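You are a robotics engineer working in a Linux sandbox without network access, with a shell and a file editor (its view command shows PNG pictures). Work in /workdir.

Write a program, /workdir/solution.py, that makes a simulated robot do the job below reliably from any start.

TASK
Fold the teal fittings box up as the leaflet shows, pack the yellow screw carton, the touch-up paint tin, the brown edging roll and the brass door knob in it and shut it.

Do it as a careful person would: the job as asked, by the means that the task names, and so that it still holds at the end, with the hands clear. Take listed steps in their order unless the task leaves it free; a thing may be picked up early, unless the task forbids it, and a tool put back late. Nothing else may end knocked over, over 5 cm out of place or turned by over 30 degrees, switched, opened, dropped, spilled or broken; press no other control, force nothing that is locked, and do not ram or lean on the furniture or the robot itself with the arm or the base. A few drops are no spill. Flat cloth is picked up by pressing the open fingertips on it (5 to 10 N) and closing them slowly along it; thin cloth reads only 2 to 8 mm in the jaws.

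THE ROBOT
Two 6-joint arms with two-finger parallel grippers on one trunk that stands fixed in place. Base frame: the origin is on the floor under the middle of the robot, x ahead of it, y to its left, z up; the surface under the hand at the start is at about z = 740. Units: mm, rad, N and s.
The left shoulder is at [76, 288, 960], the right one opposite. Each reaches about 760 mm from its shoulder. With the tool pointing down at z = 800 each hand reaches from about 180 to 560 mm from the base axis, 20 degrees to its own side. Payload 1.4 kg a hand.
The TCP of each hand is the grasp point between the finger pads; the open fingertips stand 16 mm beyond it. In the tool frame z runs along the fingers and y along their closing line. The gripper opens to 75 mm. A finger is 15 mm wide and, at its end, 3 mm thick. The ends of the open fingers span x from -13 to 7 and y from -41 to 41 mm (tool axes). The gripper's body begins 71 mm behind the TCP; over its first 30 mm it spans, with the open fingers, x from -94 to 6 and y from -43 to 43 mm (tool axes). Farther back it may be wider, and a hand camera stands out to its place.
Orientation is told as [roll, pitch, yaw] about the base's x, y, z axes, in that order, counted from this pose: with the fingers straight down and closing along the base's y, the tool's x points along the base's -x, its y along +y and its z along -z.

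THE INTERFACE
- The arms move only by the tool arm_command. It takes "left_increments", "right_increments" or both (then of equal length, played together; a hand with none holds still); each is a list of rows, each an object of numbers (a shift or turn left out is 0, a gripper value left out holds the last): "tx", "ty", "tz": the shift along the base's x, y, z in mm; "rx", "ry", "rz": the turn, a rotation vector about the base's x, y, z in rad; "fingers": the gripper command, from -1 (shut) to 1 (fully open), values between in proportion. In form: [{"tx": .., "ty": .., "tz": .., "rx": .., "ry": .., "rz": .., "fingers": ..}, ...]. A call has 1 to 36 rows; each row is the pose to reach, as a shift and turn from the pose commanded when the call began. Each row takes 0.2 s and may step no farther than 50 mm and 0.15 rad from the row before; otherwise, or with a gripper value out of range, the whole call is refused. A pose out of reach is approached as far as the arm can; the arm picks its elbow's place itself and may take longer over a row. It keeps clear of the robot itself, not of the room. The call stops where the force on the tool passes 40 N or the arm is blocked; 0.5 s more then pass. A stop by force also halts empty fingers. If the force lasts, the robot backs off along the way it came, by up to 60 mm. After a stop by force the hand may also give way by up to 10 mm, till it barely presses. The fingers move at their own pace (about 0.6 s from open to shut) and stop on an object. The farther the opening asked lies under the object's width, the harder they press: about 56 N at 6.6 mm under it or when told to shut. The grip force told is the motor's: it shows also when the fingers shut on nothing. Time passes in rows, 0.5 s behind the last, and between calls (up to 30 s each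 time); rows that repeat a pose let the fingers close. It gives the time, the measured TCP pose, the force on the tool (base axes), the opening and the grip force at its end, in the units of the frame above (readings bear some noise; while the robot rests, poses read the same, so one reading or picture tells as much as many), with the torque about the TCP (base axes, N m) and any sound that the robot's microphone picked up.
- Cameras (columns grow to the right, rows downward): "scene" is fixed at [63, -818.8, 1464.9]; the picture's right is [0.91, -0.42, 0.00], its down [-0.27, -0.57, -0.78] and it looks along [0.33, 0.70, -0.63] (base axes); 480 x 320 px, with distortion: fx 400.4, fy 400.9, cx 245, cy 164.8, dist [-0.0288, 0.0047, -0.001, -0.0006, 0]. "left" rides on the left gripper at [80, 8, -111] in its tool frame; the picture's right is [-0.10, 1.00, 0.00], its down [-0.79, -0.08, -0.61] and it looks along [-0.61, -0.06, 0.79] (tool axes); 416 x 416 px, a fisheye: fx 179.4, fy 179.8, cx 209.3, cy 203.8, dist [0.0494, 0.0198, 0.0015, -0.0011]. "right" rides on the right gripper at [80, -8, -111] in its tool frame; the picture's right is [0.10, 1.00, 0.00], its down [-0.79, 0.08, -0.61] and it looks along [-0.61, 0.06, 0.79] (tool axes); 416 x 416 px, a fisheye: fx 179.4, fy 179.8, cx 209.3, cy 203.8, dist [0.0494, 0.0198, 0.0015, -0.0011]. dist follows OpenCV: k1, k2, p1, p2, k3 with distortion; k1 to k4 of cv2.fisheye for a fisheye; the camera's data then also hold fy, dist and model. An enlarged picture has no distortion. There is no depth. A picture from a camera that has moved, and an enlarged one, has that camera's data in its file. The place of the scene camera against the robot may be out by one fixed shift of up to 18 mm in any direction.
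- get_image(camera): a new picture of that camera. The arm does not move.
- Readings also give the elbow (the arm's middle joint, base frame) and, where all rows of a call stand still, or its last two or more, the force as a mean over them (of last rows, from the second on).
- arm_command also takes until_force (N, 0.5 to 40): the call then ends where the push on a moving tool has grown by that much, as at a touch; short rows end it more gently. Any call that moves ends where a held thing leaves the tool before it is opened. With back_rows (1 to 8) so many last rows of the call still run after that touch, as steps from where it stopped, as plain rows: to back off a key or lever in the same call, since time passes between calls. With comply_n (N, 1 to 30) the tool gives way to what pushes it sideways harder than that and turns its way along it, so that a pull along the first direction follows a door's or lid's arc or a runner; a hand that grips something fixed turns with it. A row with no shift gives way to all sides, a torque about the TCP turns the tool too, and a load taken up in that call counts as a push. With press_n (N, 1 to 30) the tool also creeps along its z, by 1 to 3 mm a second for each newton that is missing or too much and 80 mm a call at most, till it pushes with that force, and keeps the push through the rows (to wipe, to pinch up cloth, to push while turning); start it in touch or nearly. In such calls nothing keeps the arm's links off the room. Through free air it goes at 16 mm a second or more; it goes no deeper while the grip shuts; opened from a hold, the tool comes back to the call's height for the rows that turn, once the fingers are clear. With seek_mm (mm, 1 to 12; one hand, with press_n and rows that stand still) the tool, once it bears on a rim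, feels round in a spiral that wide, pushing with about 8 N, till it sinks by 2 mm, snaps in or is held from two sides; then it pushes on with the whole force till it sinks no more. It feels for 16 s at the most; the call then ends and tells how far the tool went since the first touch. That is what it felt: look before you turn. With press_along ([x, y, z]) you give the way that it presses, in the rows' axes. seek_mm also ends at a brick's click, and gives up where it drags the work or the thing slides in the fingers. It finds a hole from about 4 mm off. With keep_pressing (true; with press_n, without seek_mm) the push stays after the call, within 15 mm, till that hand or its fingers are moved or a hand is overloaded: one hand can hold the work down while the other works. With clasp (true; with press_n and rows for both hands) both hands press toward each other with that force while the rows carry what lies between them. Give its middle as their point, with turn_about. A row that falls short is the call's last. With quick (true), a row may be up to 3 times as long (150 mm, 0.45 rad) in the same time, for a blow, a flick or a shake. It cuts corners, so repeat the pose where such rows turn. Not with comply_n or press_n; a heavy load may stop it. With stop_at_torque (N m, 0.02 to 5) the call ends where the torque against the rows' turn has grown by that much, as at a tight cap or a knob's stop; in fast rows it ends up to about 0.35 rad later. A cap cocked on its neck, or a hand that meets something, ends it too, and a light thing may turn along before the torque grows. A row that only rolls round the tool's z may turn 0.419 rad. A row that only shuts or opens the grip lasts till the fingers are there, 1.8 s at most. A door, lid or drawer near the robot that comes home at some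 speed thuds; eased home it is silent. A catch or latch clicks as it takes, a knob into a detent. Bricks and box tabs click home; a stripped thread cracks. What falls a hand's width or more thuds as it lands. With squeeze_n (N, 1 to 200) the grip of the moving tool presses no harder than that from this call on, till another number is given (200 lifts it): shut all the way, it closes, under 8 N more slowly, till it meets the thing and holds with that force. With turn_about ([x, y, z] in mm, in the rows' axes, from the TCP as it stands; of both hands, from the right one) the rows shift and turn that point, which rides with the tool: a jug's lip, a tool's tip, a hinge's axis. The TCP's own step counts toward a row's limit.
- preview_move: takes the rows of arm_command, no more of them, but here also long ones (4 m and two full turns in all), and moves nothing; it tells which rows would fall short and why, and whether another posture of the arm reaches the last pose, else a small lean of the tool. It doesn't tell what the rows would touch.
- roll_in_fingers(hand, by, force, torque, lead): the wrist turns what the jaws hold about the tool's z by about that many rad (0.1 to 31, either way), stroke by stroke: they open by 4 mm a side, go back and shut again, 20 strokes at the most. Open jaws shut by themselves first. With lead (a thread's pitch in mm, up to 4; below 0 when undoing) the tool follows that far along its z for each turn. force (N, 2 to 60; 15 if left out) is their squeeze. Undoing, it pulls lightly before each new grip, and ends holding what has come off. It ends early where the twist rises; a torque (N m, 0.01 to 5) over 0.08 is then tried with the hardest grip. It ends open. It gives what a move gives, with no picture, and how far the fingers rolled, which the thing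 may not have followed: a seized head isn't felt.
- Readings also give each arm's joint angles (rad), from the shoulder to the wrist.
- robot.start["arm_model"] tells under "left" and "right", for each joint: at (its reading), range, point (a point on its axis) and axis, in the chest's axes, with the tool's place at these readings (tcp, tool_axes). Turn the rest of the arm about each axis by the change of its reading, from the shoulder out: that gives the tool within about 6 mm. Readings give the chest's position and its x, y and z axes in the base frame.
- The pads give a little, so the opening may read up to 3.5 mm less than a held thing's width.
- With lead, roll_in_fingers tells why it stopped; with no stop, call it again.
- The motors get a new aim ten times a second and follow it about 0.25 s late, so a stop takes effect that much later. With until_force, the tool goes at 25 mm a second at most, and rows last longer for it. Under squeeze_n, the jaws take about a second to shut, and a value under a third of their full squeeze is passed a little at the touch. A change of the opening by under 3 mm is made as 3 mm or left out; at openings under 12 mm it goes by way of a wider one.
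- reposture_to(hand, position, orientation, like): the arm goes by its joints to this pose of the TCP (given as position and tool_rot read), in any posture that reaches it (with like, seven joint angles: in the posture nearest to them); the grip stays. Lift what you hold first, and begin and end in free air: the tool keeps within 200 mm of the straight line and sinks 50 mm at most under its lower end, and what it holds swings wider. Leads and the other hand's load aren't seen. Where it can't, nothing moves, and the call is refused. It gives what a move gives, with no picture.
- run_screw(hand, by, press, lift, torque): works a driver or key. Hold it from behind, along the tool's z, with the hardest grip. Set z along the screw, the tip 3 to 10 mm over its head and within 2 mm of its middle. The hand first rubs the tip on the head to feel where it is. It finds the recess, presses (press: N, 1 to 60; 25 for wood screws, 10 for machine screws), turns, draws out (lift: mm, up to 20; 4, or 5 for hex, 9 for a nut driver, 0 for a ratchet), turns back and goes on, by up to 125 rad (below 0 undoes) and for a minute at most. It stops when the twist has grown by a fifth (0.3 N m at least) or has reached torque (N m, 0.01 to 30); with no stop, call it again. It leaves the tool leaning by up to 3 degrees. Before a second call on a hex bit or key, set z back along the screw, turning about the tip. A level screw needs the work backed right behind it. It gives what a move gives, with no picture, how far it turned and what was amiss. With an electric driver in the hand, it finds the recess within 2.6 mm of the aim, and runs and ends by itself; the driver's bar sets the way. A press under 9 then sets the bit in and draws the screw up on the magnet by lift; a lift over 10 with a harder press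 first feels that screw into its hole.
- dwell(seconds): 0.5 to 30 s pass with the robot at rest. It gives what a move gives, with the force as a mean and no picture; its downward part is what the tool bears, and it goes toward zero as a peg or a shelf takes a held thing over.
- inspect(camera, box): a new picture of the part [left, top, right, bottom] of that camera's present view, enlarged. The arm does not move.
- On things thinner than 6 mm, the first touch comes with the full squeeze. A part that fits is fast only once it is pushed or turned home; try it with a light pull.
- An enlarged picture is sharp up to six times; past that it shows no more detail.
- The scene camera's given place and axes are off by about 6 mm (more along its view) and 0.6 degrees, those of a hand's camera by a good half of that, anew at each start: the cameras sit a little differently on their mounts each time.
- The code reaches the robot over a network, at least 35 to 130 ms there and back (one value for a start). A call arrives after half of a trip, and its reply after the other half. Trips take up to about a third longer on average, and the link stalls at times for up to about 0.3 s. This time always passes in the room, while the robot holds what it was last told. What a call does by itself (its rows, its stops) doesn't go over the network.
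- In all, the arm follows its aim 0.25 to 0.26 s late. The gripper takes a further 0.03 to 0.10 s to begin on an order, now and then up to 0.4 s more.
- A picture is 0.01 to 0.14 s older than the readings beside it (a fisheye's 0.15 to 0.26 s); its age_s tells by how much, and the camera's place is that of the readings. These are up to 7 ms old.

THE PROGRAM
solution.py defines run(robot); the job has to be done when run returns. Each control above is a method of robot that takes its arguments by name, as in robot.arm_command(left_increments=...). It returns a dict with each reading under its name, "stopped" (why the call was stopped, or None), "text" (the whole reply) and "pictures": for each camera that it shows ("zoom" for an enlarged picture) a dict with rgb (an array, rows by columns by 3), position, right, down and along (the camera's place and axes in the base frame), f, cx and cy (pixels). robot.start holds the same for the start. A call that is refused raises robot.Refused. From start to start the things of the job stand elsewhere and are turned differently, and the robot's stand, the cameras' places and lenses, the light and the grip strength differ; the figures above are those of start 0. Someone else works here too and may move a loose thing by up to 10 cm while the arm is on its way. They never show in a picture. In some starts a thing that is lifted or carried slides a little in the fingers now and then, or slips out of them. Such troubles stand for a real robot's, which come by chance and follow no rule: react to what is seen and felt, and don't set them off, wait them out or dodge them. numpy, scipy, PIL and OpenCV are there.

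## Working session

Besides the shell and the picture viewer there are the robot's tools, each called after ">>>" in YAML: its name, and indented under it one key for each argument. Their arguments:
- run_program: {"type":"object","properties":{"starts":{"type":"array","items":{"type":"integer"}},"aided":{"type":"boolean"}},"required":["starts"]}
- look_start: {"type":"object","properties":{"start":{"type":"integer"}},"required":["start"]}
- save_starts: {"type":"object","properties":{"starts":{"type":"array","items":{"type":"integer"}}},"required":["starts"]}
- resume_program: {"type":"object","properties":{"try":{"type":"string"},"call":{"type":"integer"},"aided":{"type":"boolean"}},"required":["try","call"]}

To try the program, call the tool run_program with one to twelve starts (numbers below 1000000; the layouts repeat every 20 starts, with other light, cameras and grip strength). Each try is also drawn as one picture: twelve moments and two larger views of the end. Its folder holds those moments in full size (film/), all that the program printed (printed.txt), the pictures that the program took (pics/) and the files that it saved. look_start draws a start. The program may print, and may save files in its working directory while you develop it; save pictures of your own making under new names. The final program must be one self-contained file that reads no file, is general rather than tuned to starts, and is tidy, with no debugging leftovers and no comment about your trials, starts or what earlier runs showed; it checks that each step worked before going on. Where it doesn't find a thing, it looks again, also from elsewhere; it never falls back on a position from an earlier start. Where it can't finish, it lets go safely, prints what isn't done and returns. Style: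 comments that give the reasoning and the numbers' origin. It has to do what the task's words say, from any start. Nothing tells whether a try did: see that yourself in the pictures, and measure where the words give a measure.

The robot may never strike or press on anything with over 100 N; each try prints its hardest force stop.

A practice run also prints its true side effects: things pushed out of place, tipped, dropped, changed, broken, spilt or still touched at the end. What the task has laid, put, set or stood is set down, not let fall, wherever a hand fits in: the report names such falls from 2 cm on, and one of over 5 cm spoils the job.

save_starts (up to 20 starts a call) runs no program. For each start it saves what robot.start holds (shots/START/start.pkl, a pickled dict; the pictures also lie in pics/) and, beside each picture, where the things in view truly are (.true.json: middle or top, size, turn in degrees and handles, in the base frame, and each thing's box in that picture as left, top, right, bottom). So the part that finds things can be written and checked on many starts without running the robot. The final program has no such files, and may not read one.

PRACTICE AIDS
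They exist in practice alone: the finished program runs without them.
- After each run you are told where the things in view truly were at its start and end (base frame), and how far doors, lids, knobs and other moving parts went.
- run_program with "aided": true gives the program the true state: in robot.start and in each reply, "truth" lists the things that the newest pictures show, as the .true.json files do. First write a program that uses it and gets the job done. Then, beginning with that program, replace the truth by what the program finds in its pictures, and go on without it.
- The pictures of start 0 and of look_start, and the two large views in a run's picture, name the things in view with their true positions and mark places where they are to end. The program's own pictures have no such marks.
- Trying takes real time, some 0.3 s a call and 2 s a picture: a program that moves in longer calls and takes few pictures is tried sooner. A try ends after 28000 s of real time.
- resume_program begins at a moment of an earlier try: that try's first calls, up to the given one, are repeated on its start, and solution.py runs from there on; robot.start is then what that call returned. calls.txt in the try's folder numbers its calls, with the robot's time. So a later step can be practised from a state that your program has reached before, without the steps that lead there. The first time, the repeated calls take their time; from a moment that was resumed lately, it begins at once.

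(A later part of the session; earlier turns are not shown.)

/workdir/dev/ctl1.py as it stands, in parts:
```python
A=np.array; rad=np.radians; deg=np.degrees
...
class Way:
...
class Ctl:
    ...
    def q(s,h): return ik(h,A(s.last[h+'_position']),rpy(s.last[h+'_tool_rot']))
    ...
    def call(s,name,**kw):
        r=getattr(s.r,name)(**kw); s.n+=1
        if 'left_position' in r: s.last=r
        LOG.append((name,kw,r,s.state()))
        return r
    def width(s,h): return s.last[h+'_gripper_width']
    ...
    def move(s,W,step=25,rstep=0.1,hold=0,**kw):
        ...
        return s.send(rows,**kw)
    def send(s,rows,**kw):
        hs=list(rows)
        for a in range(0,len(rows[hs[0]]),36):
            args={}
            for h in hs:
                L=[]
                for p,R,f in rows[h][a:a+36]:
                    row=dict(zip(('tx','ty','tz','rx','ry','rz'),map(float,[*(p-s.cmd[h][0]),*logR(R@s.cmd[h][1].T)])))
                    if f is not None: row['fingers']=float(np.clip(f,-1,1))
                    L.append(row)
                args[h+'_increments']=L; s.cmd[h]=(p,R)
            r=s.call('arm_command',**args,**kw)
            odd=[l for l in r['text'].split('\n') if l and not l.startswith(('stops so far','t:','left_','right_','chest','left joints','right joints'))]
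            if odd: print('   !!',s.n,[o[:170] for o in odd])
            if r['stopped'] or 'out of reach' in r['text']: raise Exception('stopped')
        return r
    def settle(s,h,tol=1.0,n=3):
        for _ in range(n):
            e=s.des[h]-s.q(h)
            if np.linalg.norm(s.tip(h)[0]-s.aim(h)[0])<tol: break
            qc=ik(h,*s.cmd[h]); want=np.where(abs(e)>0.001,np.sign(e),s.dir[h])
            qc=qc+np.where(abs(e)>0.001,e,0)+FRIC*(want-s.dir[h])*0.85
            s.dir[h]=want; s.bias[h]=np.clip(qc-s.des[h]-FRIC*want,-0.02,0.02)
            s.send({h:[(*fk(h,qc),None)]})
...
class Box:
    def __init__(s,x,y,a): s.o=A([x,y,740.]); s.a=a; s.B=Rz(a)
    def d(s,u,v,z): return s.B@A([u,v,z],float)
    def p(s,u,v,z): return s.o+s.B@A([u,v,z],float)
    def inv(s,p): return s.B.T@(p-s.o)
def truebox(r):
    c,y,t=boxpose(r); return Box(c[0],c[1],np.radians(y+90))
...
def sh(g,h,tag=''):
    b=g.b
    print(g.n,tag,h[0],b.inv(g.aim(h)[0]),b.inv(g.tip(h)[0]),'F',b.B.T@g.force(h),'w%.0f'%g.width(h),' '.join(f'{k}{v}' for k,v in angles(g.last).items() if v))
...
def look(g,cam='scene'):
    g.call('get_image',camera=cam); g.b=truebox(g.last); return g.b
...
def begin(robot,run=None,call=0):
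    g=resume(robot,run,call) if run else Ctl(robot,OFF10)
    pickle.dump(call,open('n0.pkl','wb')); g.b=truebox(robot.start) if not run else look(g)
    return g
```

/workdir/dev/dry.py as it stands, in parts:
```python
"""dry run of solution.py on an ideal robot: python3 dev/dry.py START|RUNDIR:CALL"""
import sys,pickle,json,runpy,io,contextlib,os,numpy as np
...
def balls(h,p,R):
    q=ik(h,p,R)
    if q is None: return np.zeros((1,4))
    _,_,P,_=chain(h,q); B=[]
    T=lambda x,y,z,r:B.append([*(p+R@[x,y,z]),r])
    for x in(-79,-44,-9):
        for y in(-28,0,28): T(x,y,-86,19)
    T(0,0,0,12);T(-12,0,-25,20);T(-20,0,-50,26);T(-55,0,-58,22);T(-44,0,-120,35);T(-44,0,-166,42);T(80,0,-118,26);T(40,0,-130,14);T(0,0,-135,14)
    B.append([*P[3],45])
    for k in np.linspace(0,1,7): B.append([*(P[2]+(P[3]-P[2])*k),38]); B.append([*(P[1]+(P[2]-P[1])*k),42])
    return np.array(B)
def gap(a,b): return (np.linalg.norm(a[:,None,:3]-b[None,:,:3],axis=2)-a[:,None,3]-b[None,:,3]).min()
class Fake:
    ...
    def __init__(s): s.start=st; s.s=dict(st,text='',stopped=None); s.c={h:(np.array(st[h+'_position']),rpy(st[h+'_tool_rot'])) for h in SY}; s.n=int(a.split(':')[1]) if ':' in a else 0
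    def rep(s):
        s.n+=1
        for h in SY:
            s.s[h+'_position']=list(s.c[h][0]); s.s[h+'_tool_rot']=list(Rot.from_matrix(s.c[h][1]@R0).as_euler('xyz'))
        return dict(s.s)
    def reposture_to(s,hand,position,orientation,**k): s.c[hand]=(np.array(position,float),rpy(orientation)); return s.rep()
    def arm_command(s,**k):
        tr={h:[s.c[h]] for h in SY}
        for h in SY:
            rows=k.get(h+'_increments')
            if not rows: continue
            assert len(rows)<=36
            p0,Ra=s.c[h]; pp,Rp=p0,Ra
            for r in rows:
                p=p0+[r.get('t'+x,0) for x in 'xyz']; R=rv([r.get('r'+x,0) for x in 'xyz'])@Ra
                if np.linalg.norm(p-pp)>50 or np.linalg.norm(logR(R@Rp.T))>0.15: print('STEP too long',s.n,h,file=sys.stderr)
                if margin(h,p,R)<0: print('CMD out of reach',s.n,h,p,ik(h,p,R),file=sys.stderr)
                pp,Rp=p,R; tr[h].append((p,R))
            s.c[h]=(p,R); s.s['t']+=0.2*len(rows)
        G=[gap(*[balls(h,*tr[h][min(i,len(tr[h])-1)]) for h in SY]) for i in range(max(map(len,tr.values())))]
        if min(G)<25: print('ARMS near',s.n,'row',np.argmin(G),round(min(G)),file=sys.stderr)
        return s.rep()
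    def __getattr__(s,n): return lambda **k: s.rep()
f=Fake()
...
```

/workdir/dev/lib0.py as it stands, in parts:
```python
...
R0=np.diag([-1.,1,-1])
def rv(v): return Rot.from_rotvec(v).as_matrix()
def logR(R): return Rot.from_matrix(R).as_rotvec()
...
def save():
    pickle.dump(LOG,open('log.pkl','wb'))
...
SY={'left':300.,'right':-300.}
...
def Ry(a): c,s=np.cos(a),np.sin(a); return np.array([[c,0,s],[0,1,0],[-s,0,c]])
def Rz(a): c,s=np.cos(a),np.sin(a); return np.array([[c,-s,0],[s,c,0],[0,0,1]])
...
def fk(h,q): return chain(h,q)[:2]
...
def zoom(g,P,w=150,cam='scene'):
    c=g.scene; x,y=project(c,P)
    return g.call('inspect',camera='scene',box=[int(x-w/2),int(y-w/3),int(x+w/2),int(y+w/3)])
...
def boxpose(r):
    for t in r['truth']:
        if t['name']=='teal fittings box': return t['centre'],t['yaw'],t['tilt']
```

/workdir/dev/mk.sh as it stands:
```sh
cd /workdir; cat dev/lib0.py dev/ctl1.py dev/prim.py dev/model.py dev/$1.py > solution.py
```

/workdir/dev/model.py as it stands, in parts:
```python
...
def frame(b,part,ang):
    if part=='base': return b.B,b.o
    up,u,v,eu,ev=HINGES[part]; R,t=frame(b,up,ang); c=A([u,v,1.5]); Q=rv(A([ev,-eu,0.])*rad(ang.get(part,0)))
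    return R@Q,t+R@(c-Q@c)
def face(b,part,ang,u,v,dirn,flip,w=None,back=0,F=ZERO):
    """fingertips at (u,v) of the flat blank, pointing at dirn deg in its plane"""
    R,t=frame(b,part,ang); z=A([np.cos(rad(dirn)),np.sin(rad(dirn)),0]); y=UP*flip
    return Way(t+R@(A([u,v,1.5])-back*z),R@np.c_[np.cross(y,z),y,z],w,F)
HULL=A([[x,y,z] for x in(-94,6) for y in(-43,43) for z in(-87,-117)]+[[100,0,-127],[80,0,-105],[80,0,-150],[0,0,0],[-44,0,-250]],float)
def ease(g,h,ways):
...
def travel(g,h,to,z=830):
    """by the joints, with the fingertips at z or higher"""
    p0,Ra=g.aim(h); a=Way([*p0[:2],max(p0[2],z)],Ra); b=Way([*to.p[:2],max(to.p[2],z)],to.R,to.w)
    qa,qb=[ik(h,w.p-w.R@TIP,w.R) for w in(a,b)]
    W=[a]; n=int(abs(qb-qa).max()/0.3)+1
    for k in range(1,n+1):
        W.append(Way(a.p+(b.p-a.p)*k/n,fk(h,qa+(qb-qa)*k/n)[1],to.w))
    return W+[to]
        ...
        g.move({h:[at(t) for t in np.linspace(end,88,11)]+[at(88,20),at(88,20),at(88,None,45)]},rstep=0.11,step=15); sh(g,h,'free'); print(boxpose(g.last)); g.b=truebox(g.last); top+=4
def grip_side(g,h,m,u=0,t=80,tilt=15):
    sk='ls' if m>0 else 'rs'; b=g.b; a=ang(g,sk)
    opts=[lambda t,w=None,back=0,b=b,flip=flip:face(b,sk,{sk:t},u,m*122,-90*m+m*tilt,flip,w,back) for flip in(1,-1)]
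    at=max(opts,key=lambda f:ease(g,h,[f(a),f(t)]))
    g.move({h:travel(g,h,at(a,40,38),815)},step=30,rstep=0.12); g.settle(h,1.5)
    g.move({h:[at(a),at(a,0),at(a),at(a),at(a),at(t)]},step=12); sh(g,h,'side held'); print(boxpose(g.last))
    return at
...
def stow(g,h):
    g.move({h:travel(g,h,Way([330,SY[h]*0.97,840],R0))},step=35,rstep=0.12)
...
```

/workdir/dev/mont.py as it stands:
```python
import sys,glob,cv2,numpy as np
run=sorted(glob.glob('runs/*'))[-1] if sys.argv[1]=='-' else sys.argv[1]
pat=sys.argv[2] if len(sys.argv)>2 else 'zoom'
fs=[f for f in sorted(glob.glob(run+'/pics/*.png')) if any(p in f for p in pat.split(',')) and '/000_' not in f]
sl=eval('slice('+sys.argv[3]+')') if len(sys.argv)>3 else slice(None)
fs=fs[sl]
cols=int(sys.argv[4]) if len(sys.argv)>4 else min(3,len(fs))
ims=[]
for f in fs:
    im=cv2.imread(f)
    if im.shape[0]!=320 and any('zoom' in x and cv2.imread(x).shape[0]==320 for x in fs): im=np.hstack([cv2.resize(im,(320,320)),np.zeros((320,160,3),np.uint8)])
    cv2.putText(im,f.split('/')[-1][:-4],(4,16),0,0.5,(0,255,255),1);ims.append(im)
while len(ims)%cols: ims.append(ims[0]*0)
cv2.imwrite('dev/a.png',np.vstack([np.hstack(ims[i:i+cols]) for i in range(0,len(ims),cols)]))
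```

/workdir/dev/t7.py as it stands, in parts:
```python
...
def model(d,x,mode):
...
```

```bash
cd /workdir; python3 - <<'E'
s=open('dev/dry.py').read()
a=s.index("    for x in(-79"); b=s.index("    return np.array(B)")
s=s[:a]+"""    for y in(-1,0,1): T(-91,43*y,-108,12);T(-3,57*y,-95,11);T(-47,50*y,-102,12)
    T(0,0,0,14);T(-13,0,-52,12);T(-59,0,-64,12);T(-50,0,-119,25);T(-47,0,-201,61);T(85,0,-118,12)
    B.append([*P[3],66])
    for k in np.linspace(0,1,7): B.append([*(P[2]+(P[3]-P[2])*k),36]); B.append([*(P[1]+(P[2]-P[1])*k),42])
"""+s[b:]
s=s.replace("        if min(G)<25","""        for h in SY:
            c=[np.maximum(b[:15,0]-160,b[:15,2]-880).__sub__(b[:15,3]).min() for b in(balls(h,*x) for x in tr[h])]
            if min(c)<8: print('BODY near',s.n,h,'row',np.argmin(c),round(min(c)),file=sys.stderr)
        if min(G)<25""")
s=s.replace("    def __getattr__","""    def put(s,b):
        s.s['truth']=[dict(t,centre=list(b.o),yaw=np.degrees(b.a)-90) if t['name']=='teal fittings box' else t for t in s.s['truth']]
    def __getattr__""")
open('dev/dry.py','w').write(s)
s=open('dev/model.py').read()
s=s.replace("for y in(-43,43) for z in(-87,-117)","for y in(-62,62) for z in(-100,-130)")
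s=s.replace("""    opts=[lambda t,w=None,back=0,b=b,flip=flip:face(b""","""    opts=[lambda t,w=None,back=0,b=b,flip=flip:face(b""").replace("def grip_side(g,h,m,u=0,t=80,tilt=15)","def grip_side(g,h,m,u=0,t=85,tilt=15)")
s+='''
def move_tray(g,h,m,to,u=0,tilt=15):
    at=grip_side(g,h,m,u,85,tilt); b=g.b
    W=[at(85,b=Box(*(b.o+(to.o-b.o)*k)[:2],b.a+(to.a-b.a)*k)) for k in np.linspace(0,1,8)[1:]]
    g.move({h:W},step=14,rstep=0.06); g.settle(h)
    g.move({h:[at(85,24,b=to),at(85,b=to),at(85,None,55,b=to)]},step=15)
    if hasattr(type(g.r),'put'): g.r.put(to)
    look(g); print(boxpose(g.last))
def press(g,h,p,R,N):
    g.move({h:travel(g,h,Way(p+UP*60,R,0),815)+[Way(p+UP*12,R)]},step=30,rstep=0.12); g.settle(h,1.5)
    g.move({h:[Way(p,R),Way(p,R,None,-UP*N)]},step=8); sh(g,h,'press')
def snap(g,p,w=170):
    g.scene=g.scene or g.call('get_image',camera='scene')['pictures']['scene']; zoom(g,p,w)
def lean(b,psi,tu,tv):
    """tool down, yawed by psi against the box, tips leaning by tu toward +u and tv toward +v (deg)"""
    return b.B@rv(A([rad(tv),-rad(tu),0]))@Rz(rad(psi))@R0
def front_lift(g,h,rolls,psi=-90,N=19,sq=13,v=0):
    b=g.b; e=b.d(-1,0,0); f1=b.p(-178.7+68,v,3.5)
    def at(roll,w,dz=0,F=ZERO,open=None):
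        R=lean(b,psi,-roll,0); y=R[:,1]*np.sign(R[:,1]@e)
        return Way(f1+y*w/2+UP*dz,R,open,F)
    g.move({h:travel(g,h,at(-2.3,75,60,open=75),800)+[at(-2.3,75,12)]},step=30,rstep=0.12); g.settle(h,1.5)
    g.move({h:[at(-2.3,75),at(-2.3,75,0,-UP*N*0.7)]},step=6)
    g.move({h:at(-2.3,68,0,-UP*N,open=0)},hold=5,squeeze_n=sq); sh(g,h,'shut')
    for roll in rolls:
        g.move({h:at(roll,g.width(h)-1,0,-UP*N)},rstep=0.06); sh(g,h,roll)
    p,R=g.tip(h)
    g.move({h:[Way(p+UP*6,R,75),Way(p+UP*6,R,75),Way(p+UP*55,at(0,75).R)]},squeeze_n=200); sh(g,h,'free'); g.b=truebox(g.last)
CURL=A([(0,8,8),(15,9,8),(35,13,12),(60,20,16),(85,30,22),(90,45,45),(90,65,70),(90,90,90)],float)
def roll_over(g,h,psi=-90,v=0):
    b=g.b
    def at(tau,out=0):
        an=dict(zip(('fw','wt','iw'),[np.interp(tau,CURL.sum(1),c) for c in CURL.T])); R,t=frame(b,'iw',an)
        tu=np.interp(tau,[60,170],[25,0]); Rt=lean(b,psi,tu,0); y=Rt[:,1]*np.sign(Rt[:,1]@b.d(1,0,0))
        edge=t+R@[-178.7,v,1.5]; n=R[:,2]
        tip=edge+13*(Rt[:,2] if tau<100 else R[:,0])-(4*y if tau<100 else 3.5*n)-out*b.d(1,0,0)
        tip[2]=max(tip[2],745.5)
        x=b.inv(tip)[0]+76.5; w=0 if tau<=150 else min(np.interp(tau,[150,175],[1,62]),x+np.interp(tau,[180,215,270],[22,1.5,0]))
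        F=n*np.interp(tau,[16,170,270],[0.8,3.5,4.5])+b.d(1,0,0)*np.interp(tau,[190,215,270],[0,4,6])
        return Way(tip-y*w/2,Rt,w,F if not out else ZERO)
    s=at(16,18)
    g.move({h:travel(g,h,Way(s.p+UP*40,s.R,0),800)+[s]},step=20,rstep=0.12); g.settle(h,1.5); sh(g,h,'beside')
    t0=16
    for t1 in(17,50,90,137,175,200,225,250,270):
        g.move({h:[at(t) for t in np.linspace(t0,t1,int((t1-t0)/8)+2)[1:]]},step=10); sh(g,h,t1); t0=t1
        if t1 in(90,175,225,270): snap(g,b.p(-60,0,40))
    w=at(270); g.move({h:Way(w.p,w.R,0,w.F)},hold=4,squeeze_n=25); sh(g,h,'pinched')
    g.move({h:[Way(w.p,w.R,30),Way(w.p,w.R),Way(w.p+UP*70,w.R)]},squeeze_n=200); sh(g,h,'free'); snap(g,b.p(-60,0,40))
'''
open('dev/model.py','w').write(s)
E
cat > dev/e8.py <<'E'
def run(robot):
    try:
        g=begin(robot,'023_start10',134)
        stow(g,'right')
        move_tray(g,'left',1,Box(430,30,rad(40))); b=g.b
        press(g,'left',b.p(35,15,3),lean(b,-60,-5,-25),16); g.b=truebox(g.last)
        for rolls in((17,),(12,24),(15,30)):
            front_lift(g,'right',rolls)
        print('lifted',g.n)
        roll_over(g,'right')
    finally: save()
E
sh dev/mk.sh e8; python3 dev/dry.py 023_start10:134 2>&1 | tail -20
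```

```text
ARMS near 158 row 6 24
ARMS near 159 row 0 24
ARMS near 167 row 4 8
ARMS near 168 row 0 8
Traceback (most recent call last):
  File "/workdir/dev/dry.py", line 57, in <module>
    with contextlib.redirect_stdout(sys.stdout if len(sys.argv)>2 else io.StringIO()): runpy.run_path(src)['run'](f)
                                                                                       ~~~~~~~~~~~~~~~~~~~~~~~~~~^^^
  File "/workdir/solution.py", line 477, in run
    front_lift(g,'right',rolls)
    ~~~~~~~~~~^^^^^^^^^^^^^^^^^
  File "/workdir/solution.py", line 447, in front_lift
    g.move({h:at(roll,g.width(h)-1,0,-UP*N)},rstep=0.06); sh(g,h,roll)
    ~~~~~~^^^^^^^^^^^^^^^^^^^^^^^^^^^^^^^^^^^^^^^^^^^^^^
  File "/workdir/solution.py", line 153, in move
    if q is None or min((q-s.off[h]-QLO).min(),(QHI-q+s.off[h]).min())<0.02: raise Exception(f'reach {h} {pk} {q}')
                                                                             ^^^^^^^^^^^^^^^^^^^^^^^^^^^^^^^^^^^^^^
Exception: reach right [338.9 -46.5 748.3] [0.6 1.2 0.9 1.5 1.6 1.5]
```

```bash
cd /workdir; cat > dev/e8.py <<'E'
def run(robot):
    try:
        g=begin(robot,'023_start10',134)
        stow(g,'left')
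        for rolls in((24,),(15,30),(15,36)):
            front_lift(g,'right',rolls,90); print(boxpose(g.last))
        stow(g,'right'); print('lifted',g.n)
        move_tray(g,'left',1,Box(430,30,rad(40))); b=g.b
        press(g,'left',b.p(35,15,3),lean(b,-60,-5,-25),16); g.b=truebox(g.last); print('pressed',g.n)
        roll_over(g,'right',-90,-25)
    finally: save()
E
sh dev/mk.sh e8; python3 dev/dry.py 023_start10:134 2>&1 | tail -12
```

```text
    with contextlib.redirect_stdout(sys.stdout if len(sys.argv)>2 else io.StringIO()): runpy.run_path(src)['run'](f)
                                                                                       ~~~~~~~~~~~~~~~~~~~~~~~~~~^^^
  File "/workdir/solution.py", line 479, in run
    roll_over(g,'right',-90,-25)
    ~~~~~~~~~^^^^^^^^^^^^^^^^^^^
  File "/workdir/solution.py", line 467, in roll_over
    if t1 in(90,175,225,270): snap(g,b.p(-60,0,40))
                              ~~~~^^^^^^^^^^^^^^^^^
  File "/workdir/solution.py", line 434, in snap
    g.scene=g.scene or g.call('get_image',camera='scene')['pictures']['scene']; zoom(g,p,w)
                       ~~~~~~~~~~~~~~~~~~~~~~~~~~~~~~~~~~~~~~~~~~~~~~^^^^^^^^^
KeyError: 'scene'
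```

```bash
cd /workdir; python3 - <<'E'
s=open('dev/model.py').read()
s=s.replace("    g.scene=g.scene or g.call(","    if hasattr(type(g.r),'put'): return\n    g.scene=g.scene or g.call(")
open('dev/model.py','w').write(s)
E
sh dev/mk.sh e8; python3 dev/dry.py 023_start10:134 2>&1 | tail -12
```

```text
BODY near 148 right row 6 6
BODY near 149 right row 0 6
dry ok 194 calls 393 s
```

>>> resume_program:
  try: "runs/023_start10"
  call: 134
  aided: true

```text
start 10: the program ran to its end; ended at 428 s after 56 calls; force stops 0; side effects: spares is still touched; picture: runs/024_start10/film.png
truly, at the start (base frame, mm): teal fittings box middle [431.0, -42.0, 741.0], turned -97.0 degrees; yellow screw carton middle [265.0, 130.0, 752.0], turned -71.0 degrees; teal fittings box inside top [432.0, -42.0, 743.0], turned -97.0 degrees; touch-up paint tin middle [520.0, 223.0, 755.0], turned 151.0 degrees; brown edging roll middle [305.0, -261.0, 751.0], turned -140.0 degrees; brass door knob middle [456.0, -322.0, 753.0], turned -138.0 degrees; teal fittings box left front ear middle [345.0, 91.0, 742.0], turned to 0.0 degrees (shut 90.0, open 0.0); teal fittings box right front ear middle [314.0, -149.0, 741.0], turned to -0.0 degrees (shut 90.0, open 0.0); teal fittings box right side middle [415.0, -162.0, 741.0], turned to 0.0 degrees (shut 90.0, open 0.0); teal fittings box wall top middle [304.0, -26.0, 741.0], turned to -0.0 degrees (shut 90.0, open 0.0); teal fittings box inner wall middle [277.0, -22.0, 741.0], turned to -0.0 degrees (shut 90.0, open 0.0); teal fittings box front wall middle [331.0, -29.0, 741.0], turned to -0.0 degrees (shut 90.0, open 0.0); teal fittings box left side middle [446.0, 78.0, 741.0], turned to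 0.0 degrees (shut 90.0, open 0.0); teal fittings box right back ear middle [515.0, -174.0, 742.0], turned to 0.0 degrees (shut 90.0, open 0.0); teal fittings box left back ear middle [545.0, 65.0, 741.0], turned to 0.0 degrees (shut 90.0, open 0.0); teal fittings box back wall middle [531.0, -55.0, 741.0], turned to -0.0 degrees (shut 90.0, open 0.0)
truly, at the end (base frame, mm): teal fittings box middle [432.0, 27.0, 741.0], turned -51.0 degrees; yellow screw carton middle [306.0, 335.0, 752.0], turned -72.0 degrees; teal fittings box inside top [434.0, 28.0, 743.0], turned -51.0 degrees; touch-up paint tin middle [401.0, 334.0, 755.0], turned 150.0 degrees; brown edging roll middle [305.0, -261.0, 751.0], turned -140.0 degrees; brass door knob middle [456.0, -322.0, 753.0], turned -138.0 degrees; teal fittings box left back ear middle [447.0, 131.0, 768.0], turned to 83.4 degrees (shut 90.0, open 0.0); teal fittings box back wall middle [511.0, 90.0, 741.0], turned to 0.1 degrees (shut 90.0, open 0.0); teal fittings box right front ear middle [418.0, -74.0, 768.0], turned to 86.4 degrees (shut 90.0, open 0.0); teal fittings box left side middle [370.0, 104.0, 766.0], turned to 84.6 degrees (shut 90.0, open 0.0); teal fittings box right back ear middle [536.0, 18.0, 768.0], turned to 85.8 degrees (shut 90.0, open 0.0); teal fittings box front wall middle [354.0, -36.0, 742.0], turned to 0.0 degrees (shut 90.0, open 0.0); teal fittings box wall top middle [333.0, -53.0, 742.0], turned to 3.7 degrees (shut 90.0, open 0.0); teal fittings box left front ear middle [330.0, 34.0, 768.0], turned to 86.2 degrees (shut 90.0, open 0.0); teal fittings box right side middle [494.0, -50.0, 766.0], turned to 85.0 degrees (shut 90.0, open 0.0); teal fittings box inner wall middle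 [312.0, -70.0, 743.0], turned to -1.2 degrees (shut 90.0, open 0.0)
truly, parts that move: teal fittings box left front ear turns from 90 (shut) to 0 (open) degrees: 0 at the start, -1.1 to 145 on the way, 86.2 at the end; teal fittings box right front ear turns from 90 (shut) to 0 (open) degrees: -0 at the start, -0.9 to 145.2 on the way, 86.4 at the end; teal fittings box right side turns from 90 (shut) to 0 (open) degrees: 0 at the start, 0 to 87.8 on the way, 85 at the end; teal fittings box wall top turns from 90 (shut) to 0 (open) degrees: -0 at the start, -0 to 13.3 on the way, 3.7 at the end; teal fittings box inner wall turns from 90 (shut) to 0 (open) degrees: -0 at the start, -1.3 to 9.6 on the way, -1.2 at the end; teal fittings box front wall turns from 90 (shut) to 0 (open) degrees: -0 at the start, -0.1 to 0.9 on the way, 0 at the end; teal fittings box left side turns from 90 (shut) to 0 (open) degrees: 0 at the start, 0 to 92 on the way, 84.6 at the end; teal fittings box right back ear turns from 90 (shut) to 0 (open) degrees: 0 at the start, -1 to 145.3 on the way, 85.8 at the end
   19.3] [-137.1   -5.5   15.7] F [  0.3   0.7 -17.2] w45 wt2 iw-1 rfe86 lfe96 rs85 ls92 rbe86 lbe84
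151 free r [-137.1   -5.5   70.7] [-135.5   -3.4   70.1] F [ 0.1  0.1 -0.3] w75 iw-1 wt2 rfe86 lfe86 rs85 ls85 rbe86 lbe84
([407.0, 0.0, 741.0], -92.0, 0)
156 shut r [-144.7    0.     2.1] [-149.9   -2.9   -0.2] F [  1.    0.1 -21.4] w63 iw-1 wt3 rfe86 lfe86 rs85 ls85 rbe86 lbe84
157 15 r [-140.5    0.    11.5] [-148.2   -3.1    9.3] F [  1.2   0.  -18.9] w60 iw9 wt13 rfe86 lfe86 rs85 ls85 rbe86 lbe84
158 36 r [-134.5   -0.    20.8] [-130.1   -5.4    7. ] F [ -1.   -0.4 -15.2] w13 wt4 iw-1 rfe86 lfe101 rs85 ls91 rbe86 lbe84
159 free r [-130.1   -5.4   62. ] [-132.6   -7.    59.6] F [0.2 0.1 0.7] w75 iw-1 wt4 rfe86 lfe86 rs85 ls85 rbe86 lbe83
([421.0, 6.0, 742.0], -92.0, 0)
lifted 160
163 side held l [ 0.  98.7 26.9] [-1.  98.3 26.2] F [-0.3  0.3  1.2] w2 ls85 lfe86 lbe83 wt4 rfe86 iw-1 rbe86 rs85
([420.0, 2.0, 742.0], -93.0, 0)
([432.0, 27.0, 741.0], -51.0, 0)
171 press l [35. 15.  3.] [34.7 18.5  0.8] F [  0.2  -0.4 -15.1] w0 lbe83 ls85 rbe86 lfe86 rs85 rfe86 wt4
pressed 171
173 beside r [-192.9  -25.     5.5] [-192.   -25.3    5.3] F [-1.  -0.7  2.8] w0 iw-1 lbe83 wt4 ls85 rbe86 lfe86 rs85 rfe86
174 17 r [-174.7  -25.     5.5] [-168.9  -26.7    6.8] F [-0.7 -0.2  1.5] w0 iw-1 wt4 lbe83 ls85 rbe86 rfe86 lfe86 rs85
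175 50 r [-152.8  -25.    51.1] [-141.4  -27.6   60. ] F [ 0.3  0.1 -0.5] w0 lbe83 iw-1 wt4 ls85 rfe86 rbe86 lfe86 rs85
176 90 r [-105.   -25.    81.6] [-93.4 -27.8  86.9] F [-0.3 -0.   0.7] w0 lbe83 ls85 rfe86 rbe86 wt4 iw-1 lfe86 rs85
179 137 r [-55.1 -25.   81.5] [-47.8 -28.3  78.2] F [-0.3 -0.1  0.6] w0 lbe83 rfe86 ls85 rbe86 rs85 lfe86 wt4 iw-1
180 175 r [-68.5 -25.   60.9] [-69.  -30.2  53.4] F [-0.3  0.3 -0.4] w60 rfe86 lbe83 ls85 wt4 rbe86 rs85 lfe86 iw-1
182 200 r [-62.2 -25.   45. ] [-66.5 -28.3  34.7] F [-0.1 -0.1  1. ] w49 rfe86 lbe83 wt4 ls85 rs85 rbe86 lfe86 iw-1
183 225 r [-60.7 -25.   30.5] [-56.8 -28.3  25. ] F [-0.3 -0.2  1.5] w34 rfe91 lbe83 ls85 wt4 rs86 rbe86 lfe86 iw-1
185 250 r [-66.  -25.   19.6] [-63.4 -28.9  13.2] F [-0.2 -0.   2.5] w22 rfe90 lbe83 wt4 ls85 rs85 iw-1 rbe86 lfe86
186 270 r [-71.5 -25.   15.1] [-65.3 -29.2  13. ] F [-0.1  0.1  2.7] w9 rfe94 lbe83 wt4 ls85 rs85 iw-1 lfe86 rbe86
188 pinched r [-71.5 -25.   15.1] [-70.7 -29.2  13.4] F [1.1 0.3 1.5] w2 rfe92 lbe83 wt4 ls85 iw-1 lfe86 rs85 rbe86
189 free r [-71.4 -25.   85.1] [-71.2 -29.4  83.7] F [-0.3  0.3  1.9] w30 lbe83 rfe86 ls85 rbe86 wt4 lfe86 rs85 iw-1
```

```bash
cd /workdir; head -16 runs/024_start10/printed.txt | cut -c1-150; grep -n "shut r" -A3 runs/017_start10/printed.txt runs/020_start10/printed.txt | cut -c1-150 | head -30
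```

```text
142 shut r [-144.7   -0.     2.1] [-148.1   -2.1    0.3] F [  0.8   0.4 -19.5] w65 rfe86 lfe86 rs85 ls82 rbe86 lbe84
143 24 r [-139.9   -0.    16.5] [-139.4   -2.8   10.3] F [  0.5   0.3 -15.9] w38 wt2 iw-1 rfe86 lfe90 rs85 ls84 rbe86 lbe84
144 free r [-139.4   -2.8   65.3] [-138.2   -1.8   67.8] F [-0.2  0.1  1.6] w75 iw-1 wt2 rfe86 lfe86 rs85 ls85 rbe86 lbe84
([398.0, -4.0, 742.0], -92.0, 0)
148 shut r [-144.7    0.     2.1] [-147.1    0.     0.1] F [  0.7   0.3 -19.7] w67 iw-1 wt2 rfe86 lfe86 rs85 ls85 rbe86 lbe84
149 15 r [-142.4    0.    12. ] [-145.1   -0.4    9.8] F [  0.9   0.1 -19.5] w64 iw10 wt13 rfe86 lfe86 rs85 ls85 rbe86 lbe84
150 30 r [-138.1   -0.    19.3] [-137.1   -5.5   15.7] F [  0.3   0.7 -17.2] w45 wt2 iw-1 rfe86 lfe96 rs85 ls92 rbe86 lbe84
151 free r [-137.1   -5.5   70.7] [-135.5   -3.4   70.1] F [ 0.1  0.1 -0.3] w75 iw-1 wt2 rfe86 lfe86 rs85 ls85 rbe86 lbe84
([407.0, 0.0, 741.0], -92.0, 0)
156 shut r [-144.7    0.     2.1] [-149.9   -2.9   -0.2] F [  1.    0.1 -21.4] w63 iw-1 wt3 rfe86 lfe86 rs85 ls85 rbe86 lbe84
157 15 r [-140.5    0.    11.5] [-148.2   -3.1    9.3] F [  1.2   0.  -18.9] w60 iw9 wt13 rfe86 lfe86 rs85 ls85 rbe86 lbe84
158 36 r [-134.5   -0.    20.8] [-130.1   -5.4    7. ] F [ -1.   -0.4 -15.2] w13 wt4 iw-1 rfe86 lfe101 rs85 ls91 rbe86 lbe84
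159 free r [-130.1   -5.4   62. ] [-132.6   -7.    59.6] F [0.2 0.1 0.7] w75 iw-1 wt4 rfe86 lfe86 rs85 ls85 rbe86 lbe83
([421.0, 6.0, 742.0], -92.0, 0)
lifted 160
163 side held l [ 0.  98.7 26.9] [-1.  98.3 26.2] F [-0.3  0.3  1.2] w2 ls85 lfe86 lbe83 wt4 rfe86 iw-1 rbe86 rs85
runs/017_start10/printed.txt:5:10 shut r [  -0.  -110.5    1.6] [  -4.2 -113.5   -2.7] F [  0.1   0.4 -19.4] w64 
runs/017_start10/printed.txt-6-11 10 r [  -0.  -107.7    8.5] [  -3.9 -111.7    4.4] F [  0.1   0.9 -18.2] w63 rs16
runs/017_start10/printed.txt-7-12 18 r [   0.  -106.1   12.6] [  -3.8 -105.8    7. ] F [  0.2   0.2 -17.2] w46 rs7
runs/017_start10/printed.txt-8-13 free r [  -3.8 -105.8   62. ] [  -3.7 -105.2   61. ] F [ 0.2 -0.  -0.9] w75 rs7
--
runs/017_start10/printed.txt:10:19 shut r [  -0.  -110.5    1.6] [  -2.8 -112.8   -2.6] F [ -0.    0.1 -18.3] w65 rs7
runs/017_start10/printed.txt-11-20 12 r [  -0.  -107.6    9.6] [  -2.2 -112.2    5.7] F [  0.    1.  -17.2] w60 rs26
runs/017_start10/printed.txt-12-21 24 r [  -0.  -103.5   15. ] [  -3.1 -111.9   10.5] F [  0.4   2.1 -15.4] w44 rs29
runs/017_start10/printed.txt-13-22 34 r [  0.  -94.1  14.9] [  -2.7 -108.3   14.5] F [  1.    3.8 -16.3] w43 rs40
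--
runs/020_start10/printed.txt:6:25 shut r [   0.  -110.5    2.7] [  -3.8 -113.3   -1.5] F [  0.4   0.3 -19.2] w65 
runs/020_start10/printed.txt-7-26 17 r [  -0.  -106.9   13.3] [  -3.8 -109.4    9.1] F [ -0.3   1.3 -14.1] w63 rs25
runs/020_start10/printed.txt-8-27 free r [  -3.8 -109.4   64.1] [  -4.3 -111.4   62.4] F [-0.   0.2  0.6] w75 rs6
runs/020_start10/printed.txt-9-32 down r [  -0.  -114.     2.5] [  -5.5 -114.3   -1. ] F [  0.1  -0.3 -13.2] w75 rs6
runs/020_start10/printed.txt:10:33 shut r [   0.  -110.5    2.7] [  -5.9 -113.7   -1.7] F [  0.6   0.6 -21.3] w63 rs6
runs/020_start10/printed.txt-11-34 12 r [  -0.  -106.9   10.5] [  -6.1 -111.     6.4] F [ -0.7   1.  -14.3] w62 rs25
runs/020_start10/printed.txt-12-35 24 r [   0.  -104.1   16.3] [  -5.7 -108.2   12.9] F [  0.2   1.4 -16.6] w58 rs41
runs/020_start10/printed.txt-13-36 free r [  -5.7 -108.2   67.9] [  -9.3 -109.4   63.9] F [-0.1 -0.1  0.7] w75 rs16
```

```bash
cd /workdir
python3 - <<'E'
s=open('dev/ctl1.py').read()
s=s.replace("    def __init__(s,x,y,a): s.o=A([x,y,740.]); s.a=a; s.B=Rz(a)\n","""    def __init__(s,x,y,a): s.o=A([x,y,740.]); s.a=a; s.B=Rz(a)
    def pitched(s,t,u):
        c=Box(*s.o[:2],s.a); c.B=s.B@Ry(rad(t)); c.o=s.p(u,0,1)-c.B@[u,0,0]; return c
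""")
open('dev/ctl1.py','w').write(s)
s=open('dev/model.py').read()
s+='''
def carry(g,h,at,to):
    b=g.b
    g.move({h:[at(85,b=Box(*(b.o+(to.o-b.o)*k)[:2],b.a+(to.a-b.a)*k)) for k in np.linspace(0,1,8)[1:]]},step=14,rstep=0.06); g.settle(h)
    if hasattr(type(g.r),'put'): g.r.put(to)
    look(g); print(boxpose(g.last))
def raise_front(g,to,v=-20):
    at=grip_side(g,'left',1,10); g.b=truebox(g.last); carry(g,'left',at,to); b=g.b; h='right'
    up=to.pitched(9,76.5); g.move({'left':at(85,b=up)},step=8,rstep=0.04); sh(g,'left','pitched'); look(g)
    print([(t['name'][18:],b.inv(A(t['centre']))) for t in g.last['truth'] if t['name'].endswith('inner wall')])
    fs=[lambda t,w=None,back=0,flip=flip:face(b,'iw',dict(fw=t,wt=t,iw=t),-158,v,0,flip,w,back) for flip in(1,-1)]
    f=fs[0]; edge=b.pitched(9,76.5).p(-178.7,v,1.5); R=f(17).R; z=R[:,2]
    g.move({h:travel(g,h,Way(edge-25*z,R,44),815)},step=30,rstep=0.12); g.settle(h,1.5)
    g.move({h:[Way(edge+20*z,R),Way(edge+20*z,R,0)]},step=10,hold=3); sh(g,h,'gripped')
    g.move({h:f(17),'left':at(85,b=to)},step=6,rstep=0.04); sh(g,h,'level')
    g.move({h:[f(t) for t in np.linspace(17,37,8)]}); g.call('dwell',seconds=5); sh(g,h,'held')
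    g.move({h:[f(t) for t in np.linspace(37,16,8)]+[f(16,24),f(16),f(16,None,45)]},step=15); sh(g,h,'free')
    g.move({'left':[at(85,24,b=to),at(85,b=to),at(85,None,55,b=to)]},step=15); look(g); print(boxpose(g.last))
'''
s=s.replace("CURL=A([(0,8,8),(15,9,8),(35,13,12),(60,20,16),(85,30,22)","CURL=A([(15,15,15),(38,19,18),(62,23,21),(85,30,26)")
s=s.replace("tu=np.interp(tau,[60,170],[25,0])","tu=np.interp(tau,[60,170],[20,0])").replace("tip=edge+13*(","tip=edge+16*(")
s=s.replace("s=at(16,18)","s=at(45,18)").replace("t0=16\n","t0=45\n").replace("for t1 in(17,50,90,","for t1 in(46,90,")
open('dev/model.py','w').write(s)
E
cat > dev/e8.py <<'E'
def run(robot):
    try:
        g=begin(robot,'023_start10',134)
        stow(g,'right')
        raise_front(g,Box(430,30,rad(40))); b=g.b; print('raised',g.n)
        press(g,'left',b.p(35,15,3),lean(b,-60,-5,-25),16); g.b=truebox(g.last); print('pressed',g.n)
        roll_over(g,'right',-90,-25)
    finally: save()
E
sh dev/mk.sh e8; python3 dev/dry.py 023_start10:134 2>&1 | tail -8
```

```text
BODY near 148 right row 12 3
BODY near 149 right row 0 3
BODY near 151 right row 1 8
BODY near 152 right row 0 8
ARMS near 154 row 15 22
ARMS near 156 row 0 22
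dry ok 178 calls 370 s
```

>>> resume_program:
  try: "runs/023_start10"
  call: 134
  aided: true

```text
start 10: the program crashed; ended at 394 s after 38 calls; force stops 0; side effects: spares front is still touched; spares inner is still touched; picture: runs/025_start10/film.png
truly, at the start (base frame, mm): teal fittings box middle [431.0, -42.0, 741.0], turned -97.0 degrees; yellow screw carton middle [265.0, 130.0, 752.0], turned -71.0 degrees; teal fittings box inside top [432.0, -42.0, 743.0], turned -97.0 degrees; touch-up paint tin middle [520.0, 223.0, 755.0], turned 151.0 degrees; brown edging roll middle [305.0, -261.0, 751.0], turned -140.0 degrees; brass door knob middle [456.0, -322.0, 753.0], turned -138.0 degrees; teal fittings box left front ear middle [345.0, 91.0, 742.0], turned to 0.0 degrees (shut 90.0, open 0.0); teal fittings box right front ear middle [314.0, -149.0, 741.0], turned to -0.0 degrees (shut 90.0, open 0.0); teal fittings box right side middle [415.0, -162.0, 741.0], turned to 0.0 degrees (shut 90.0, open 0.0); teal fittings box wall top middle [304.0, -26.0, 741.0], turned to -0.0 degrees (shut 90.0, open 0.0); teal fittings box inner wall middle [277.0, -22.0, 741.0], turned to -0.0 degrees (shut 90.0, open 0.0); teal fittings box front wall middle [331.0, -29.0, 741.0], turned to -0.0 degrees (shut 90.0, open 0.0); teal fittings box left side middle [446.0, 78.0, 741.0], turned to 0.0 degrees (shut 90.0, open 0.0); teal fittings box right back ear middle [515.0, -174.0, 742.0], turned to 0.0 degrees (shut 90.0, open 0.0); teal fittings box left back ear middle [545.0, 65.0, 741.0], turned to 0.0 degrees (shut 90.0, open 0.0); teal fittings box back wall middle [531.0, -55.0, 741.0], turned to -0.0 degrees (shut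 90.0, open 0.0)
truly, at the end (base frame, mm): teal fittings box middle [430.0, 30.0, 742.0], turned -50.0 degrees; yellow screw carton middle [306.0, 335.0, 752.0], turned -72.0 degrees; teal fittings box inside top [431.0, 31.0, 743.0], turned -50.0 degrees; touch-up paint tin middle [401.0, 334.0, 755.0], turned 150.0 degrees; brown edging roll middle [305.0, -261.0, 751.0], turned -140.0 degrees; brass door knob middle [456.0, -322.0, 753.0], turned -138.0 degrees; teal fittings box wall top middle [372.0, -18.0, 793.0], turned to 18.6 degrees (shut 90.0, open 0.0); teal fittings box inner wall middle [385.0, -7.0, 779.0], turned to 117.9 degrees (shut 90.0, open 0.0); teal fittings box front wall middle [371.0, -19.0, 766.0], turned to 90.3 degrees (shut 90.0, open 0.0); teal fittings box right front ear middle [418.0, -70.0, 768.0], turned to 90.5 degrees (shut 90.0, open 0.0); teal fittings box left back ear middle [442.0, 134.0, 768.0], turned to 83.9 degrees (shut 90.0, open 0.0); teal fittings box back wall middle [507.0, 94.0, 741.0], turned to 0.1 degrees (shut 90.0, open 0.0); teal fittings box left side middle [367.0, 106.0, 766.0], turned to 84.9 degrees (shut 90.0, open 0.0); teal fittings box right back ear middle [533.0, 22.0, 768.0], turned to 86.2 degrees (shut 90.0, open 0.0); teal fittings box left front ear middle [329.0, 37.0, 768.0], turned to 90.5 degrees (shut 90.0, open 0.0); teal fittings box right side middle [493.0, -46.0, 766.0], turned to 85.0 degrees (shut 90.0, open 0.0)
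truly, parts that move: teal fittings box left front ear turns from 90 (shut) to 0 (open) degrees: 0 at the start, 0 to 94.9 on the way, 90.5 at the end; teal fittings box right front ear turns from 90 (shut) to 0 (open) degrees: -0 at the start, -0 to 95.1 on the way, 90.5 at the end; teal fittings box right side turns from 90 (shut) to 0 (open) degrees: 0 at the start, 0 to 85.3 on the way, 85 at the end; teal fittings box wall top turns from 90 (shut) to 0 (open) degrees: -0 at the start, -0 to 22.1 on the way, 18.6 at the end; teal fittings box inner wall turns from 90 (shut) to 0 (open) degrees: -0 at the start, -0 to 117.9 on the way, 117.9 at the end; teal fittings box front wall turns from 90 (shut) to 0 (open) degrees: -0 at the start, -4.4 to 90.8 on the way, 90.3 at the end; teal fittings box left side turns from 90 (shut) to 0 (open) degrees: 0 at the start, 0 to 85.4 on the way, 84.9 at the end; teal fittings box right back ear turns from 90 (shut) to 0 (open) degrees: 0 at the start, 0 to 86.5 on the way, 86.2 at the end
85 iw30 wt15 lbe84 fw-4 lfe86 rfe86 bw5 rs85 rbe86
153 level r [-144.1  -20.6   40.1] [-146.4  -21.1   36.7] F [-1.6 -0.4  3.2] w2 ls85 iw26 wt14 lbe84 fw13 lfe86 rfe86 bw-1 rs85 rbe86
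155 held r [-106.4  -20.6   61.8] [-107.7  -20.9   63.8] F [1.  0.  0.1] w2 ls85 iw54 wt20 fw38 rfe86 lbe84 lfe86 rs85 bw-1 rbe86
156 free r [-175.6  -20.6   71.6] [-171.8  -20.8   73.4] F [-1.5 -0.4  1. ] w24 ls85 iw29 lbe84 lfe86 wt8 fw16 rfe86 bw-1 rbe86 llw1
([431.0, 31.0, 742.0], -50.0, 0)
raised 158
160 press l [35. 15.  3.] [33.1 17.1  1. ] F [ -0.1   0.2 -15.5] w0 lbe84 iw29 ls85 wt8 rbe86 fw16 lfe86 rs85 rfe86
pressed 160
161 beside r [-178.6  -25.    34.4] [-178.2  -24.4   34.2] F [ 0.5 -0.1 -0.2] w0 iw29 lbe84 wt8 ls85 fw16 rbe86 rfe86 lfe86 rs85
162 46 r [-159.7  -25.    35.7] [-156.2  -24.2   38.6] F [ 1.3 -0.2  0.1] w0 iw32 wt9 lbe84 fw16 ls85 rbe86 rfe86 lfe86 rs85
163 90 r [-109.7  -25.    75.4] [-114.9  -26.    72.7] F [2.9 0.2 1. ] w0 iw40 wt13 lbe84 fw43 rfe86 ls85 rbe86 lfe86 rs85
166 137 r [-59.8 -25.   79.4] [-60.8 -26.1  78.3] F [ 2.2  0.2 -1.3] w0 iw45 wt15 lbe84 fw79 rfe88 ls85 rbe86 rs85 lfe88
167 175 r [-70.  -25.   60.7] [-64.7 -27.2  62.1] F [-0.   0.4 -4. ] w58 iw59 wt20 fw91 rfe91 lbe84 ls85 rbe86 rs85 lfe91
169 200 r [-63.6 -25.   46. ] [-58.8 -25.6  45.8] F [-0.   0.1 -3.4] w47 iw80 wt22 fw91 rfe91 lbe84 ls85 rbe86 rs85 lfe91
170 225 r [-61.7 -25.   32.6] [-61.2 -25.9  43.8] F [ 3.9  0.6 -8.3] w32 wt19 iw91 fw91 rfe95 lbe84 ls85 rbe86 rs85 lfe95
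   !! 172 ['stopped in row 4 (right hand): the held thing left the tool; the commanded pose is now the measured one']
Traceback (most recent call last):
  File "solution.py", line 497, in run
    roll_over(g,'right',-90,-25)
    ~~~~~~~~~^^^^^^^^^^^^^^^^^^^
  File "solution.py", line 469, in roll_over
    g.move({h:[at(t) for t in np.linspace(t0,t1,int((t1-t0)/8)+2)[1:]]},step=10); sh(g,h,t1); t0=t1
    ~~~~~~^^^^^^^^^^^^^^^^^^^^^^^^^^^^^^^^^^^^^^^^^^^^^^^^^^^^^^^^^^^^^^^^^^^^^^
  File "solution.py", line 162, in move
    return s.send(rows,**kw)
           ~~~~~~^^^^^^^^^^^
  File "solution.py", line 177, in send
    if r['stopped'] or 'out of reach' in r['text']: raise Exception('stopped')
                                                    ^^^^^^^^^^^^^^^^^^^^^^^^^^
Exception: stopped
```

```bash
cd /workdir; head -8 runs/025_start10/printed.txt | cut -c1-170; python3 dev/mont.py - zoom 0,99 3
```

```text
141 side held l [10.  98.7 26.9] [ 10.2 100.   25.8] F [-0.2  0.1  0.5] w2 ls85 lbe84 lfe86 fw1 rbe86 rfe86 llw1
([396.0, -3.0, 742.0], -93.0, 0)
([431.0, 27.0, 743.0], -51.0, 1)
146 pitched l [ 14.4 101.9  38. ] [ 14.9 103.2  36.5] F [-0.4  0.1  1.2] w2 ls85 lbe84 lfe86 bw4 fw1 rbe86 rfe86 llw1
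[('inner wall', array([-153.7,    0.9,   36. ]))]
152 gripped r [-162.   -20.6   26.9] [-143.9  -20.7   39.2] F [-5.  -0.9 -0.2] w2 ls85 iw30 wt15 lbe84 fw-4 lfe86 rfe86 bw5 rs85 rbe86
153 level r [-144.1  -20.6   40.1] [-146.4  -21.1   36.7] F [-1.6 -0.4  3.2] w2 ls85 iw26 wt14 lbe84 fw13 lfe86 rfe86 bw-1 rs85 rbe86
155 held r [-106.4  -20.6   61.8] [-107.7  -20.9   63.8] F [1.  0.  0.1] w2 ls85 iw54 wt20 fw38 rfe86 lbe84 lfe86 rs85 bw-1 rbe86
```

View /workdir/dev/a.png

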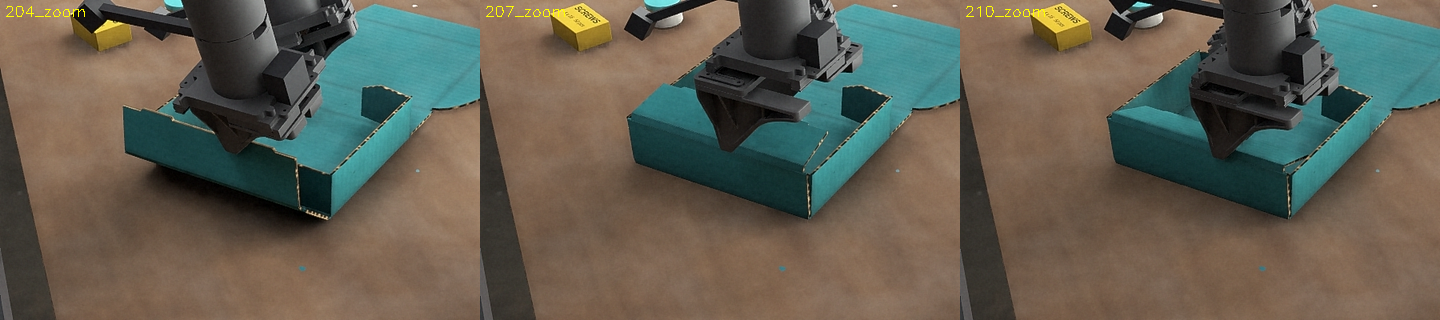

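```bash
cd /workdir; tail -4 runs/025_start10/calls.txt; python3 - <<'E'
s=open('dev/ctl1.py').read()
a=s.index("    def send("); b=s.index("    def settle")
s=s[:a]+'''    def send(s,rows,**kw):
        hs=list(rows); a=0
        while a<len(rows[hs[0]]):
            args={}
            for h in hs:
                L=[]
                for p,R,f in rows[h][a:a+36]:
                    row=dict(zip(('tx','ty','tz','rx','ry','rz'),map(float,[*(p-s.cmd[h][0]),*logR(R@s.cmd[h][1].T)])))
                    if f is not None: row['fingers']=float(np.clip(f,-1,1))
                    L.append(row)
                args[h+'_increments']=L; s.cmd[h]=(p,R)
            r=s.call('arm_command',**args,**kw)
            odd=[l for l in r['text'].split('\\n') if l and not l.startswith(('stops so far','t:','left_','right_','chest','left joints','right joints'))]
            if odd: print('   !!',s.n,[o[:170] for o in odd])
            if r['stopped'] and 'left the tool' in r['text']:
                for h in hs: s.cmd[h]=fk(h,s.q(h))
                a+=max(1,int(r['text'].split('stopped in row ')[1].split()[0])-1); continue
            if r['stopped'] or 'out of reach' in r['text']: raise Exception('stopped')
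            a+=36
        return r
'''+s[b:]
open('dev/ctl1.py','w').write(s)
s=open('dev/model.py').read()
a=s.index("CURL=A("); b=s.index("\n",a)
s=s[:a]+"CURL=A([(16,8,28),(43,13,40),(79,15,45),(90,19,58),(90,21,90),(90,25,118),(90,45,118),(90,85,95)],float)"+s[b:]
s=s.replace("at(45,18)","at(52,18)").replace("t0=45\n","t0=52\n").replace("for t1 in(46,90,137,175,200,225,250,270)","for t1 in(137,175,200,225,240,255,270)").replace("if t1 in(90,175,225,270)","if t1 in(240,270)")
open('dev/model.py','w').write(s)
E
cat > dev/e8.py <<'E'
def run(robot):
    try:
        g=begin(robot,'025_start10',160)
        roll_over(g,'right',-90,-25)
    finally: save()
E
sh dev/mk.sh e8; python3 dev/dry.py 025_start10:160 2>&1 | tail -8
```

```text
169 390.4 s arm_command
170 391.8 s arm_command
171 391.9 s inspect
172 393.9 s arm_command
ARMS near 167 row 4 12
ARMS near 168 row 3 7
ARMS near 169 row 0 7
ARMS near 170 row 0 9
ARMS near 171 row 0 11
ARMS near 172 row 0 12
ARMS near 173 row 0 12
dry ok 174 calls 389 s
```

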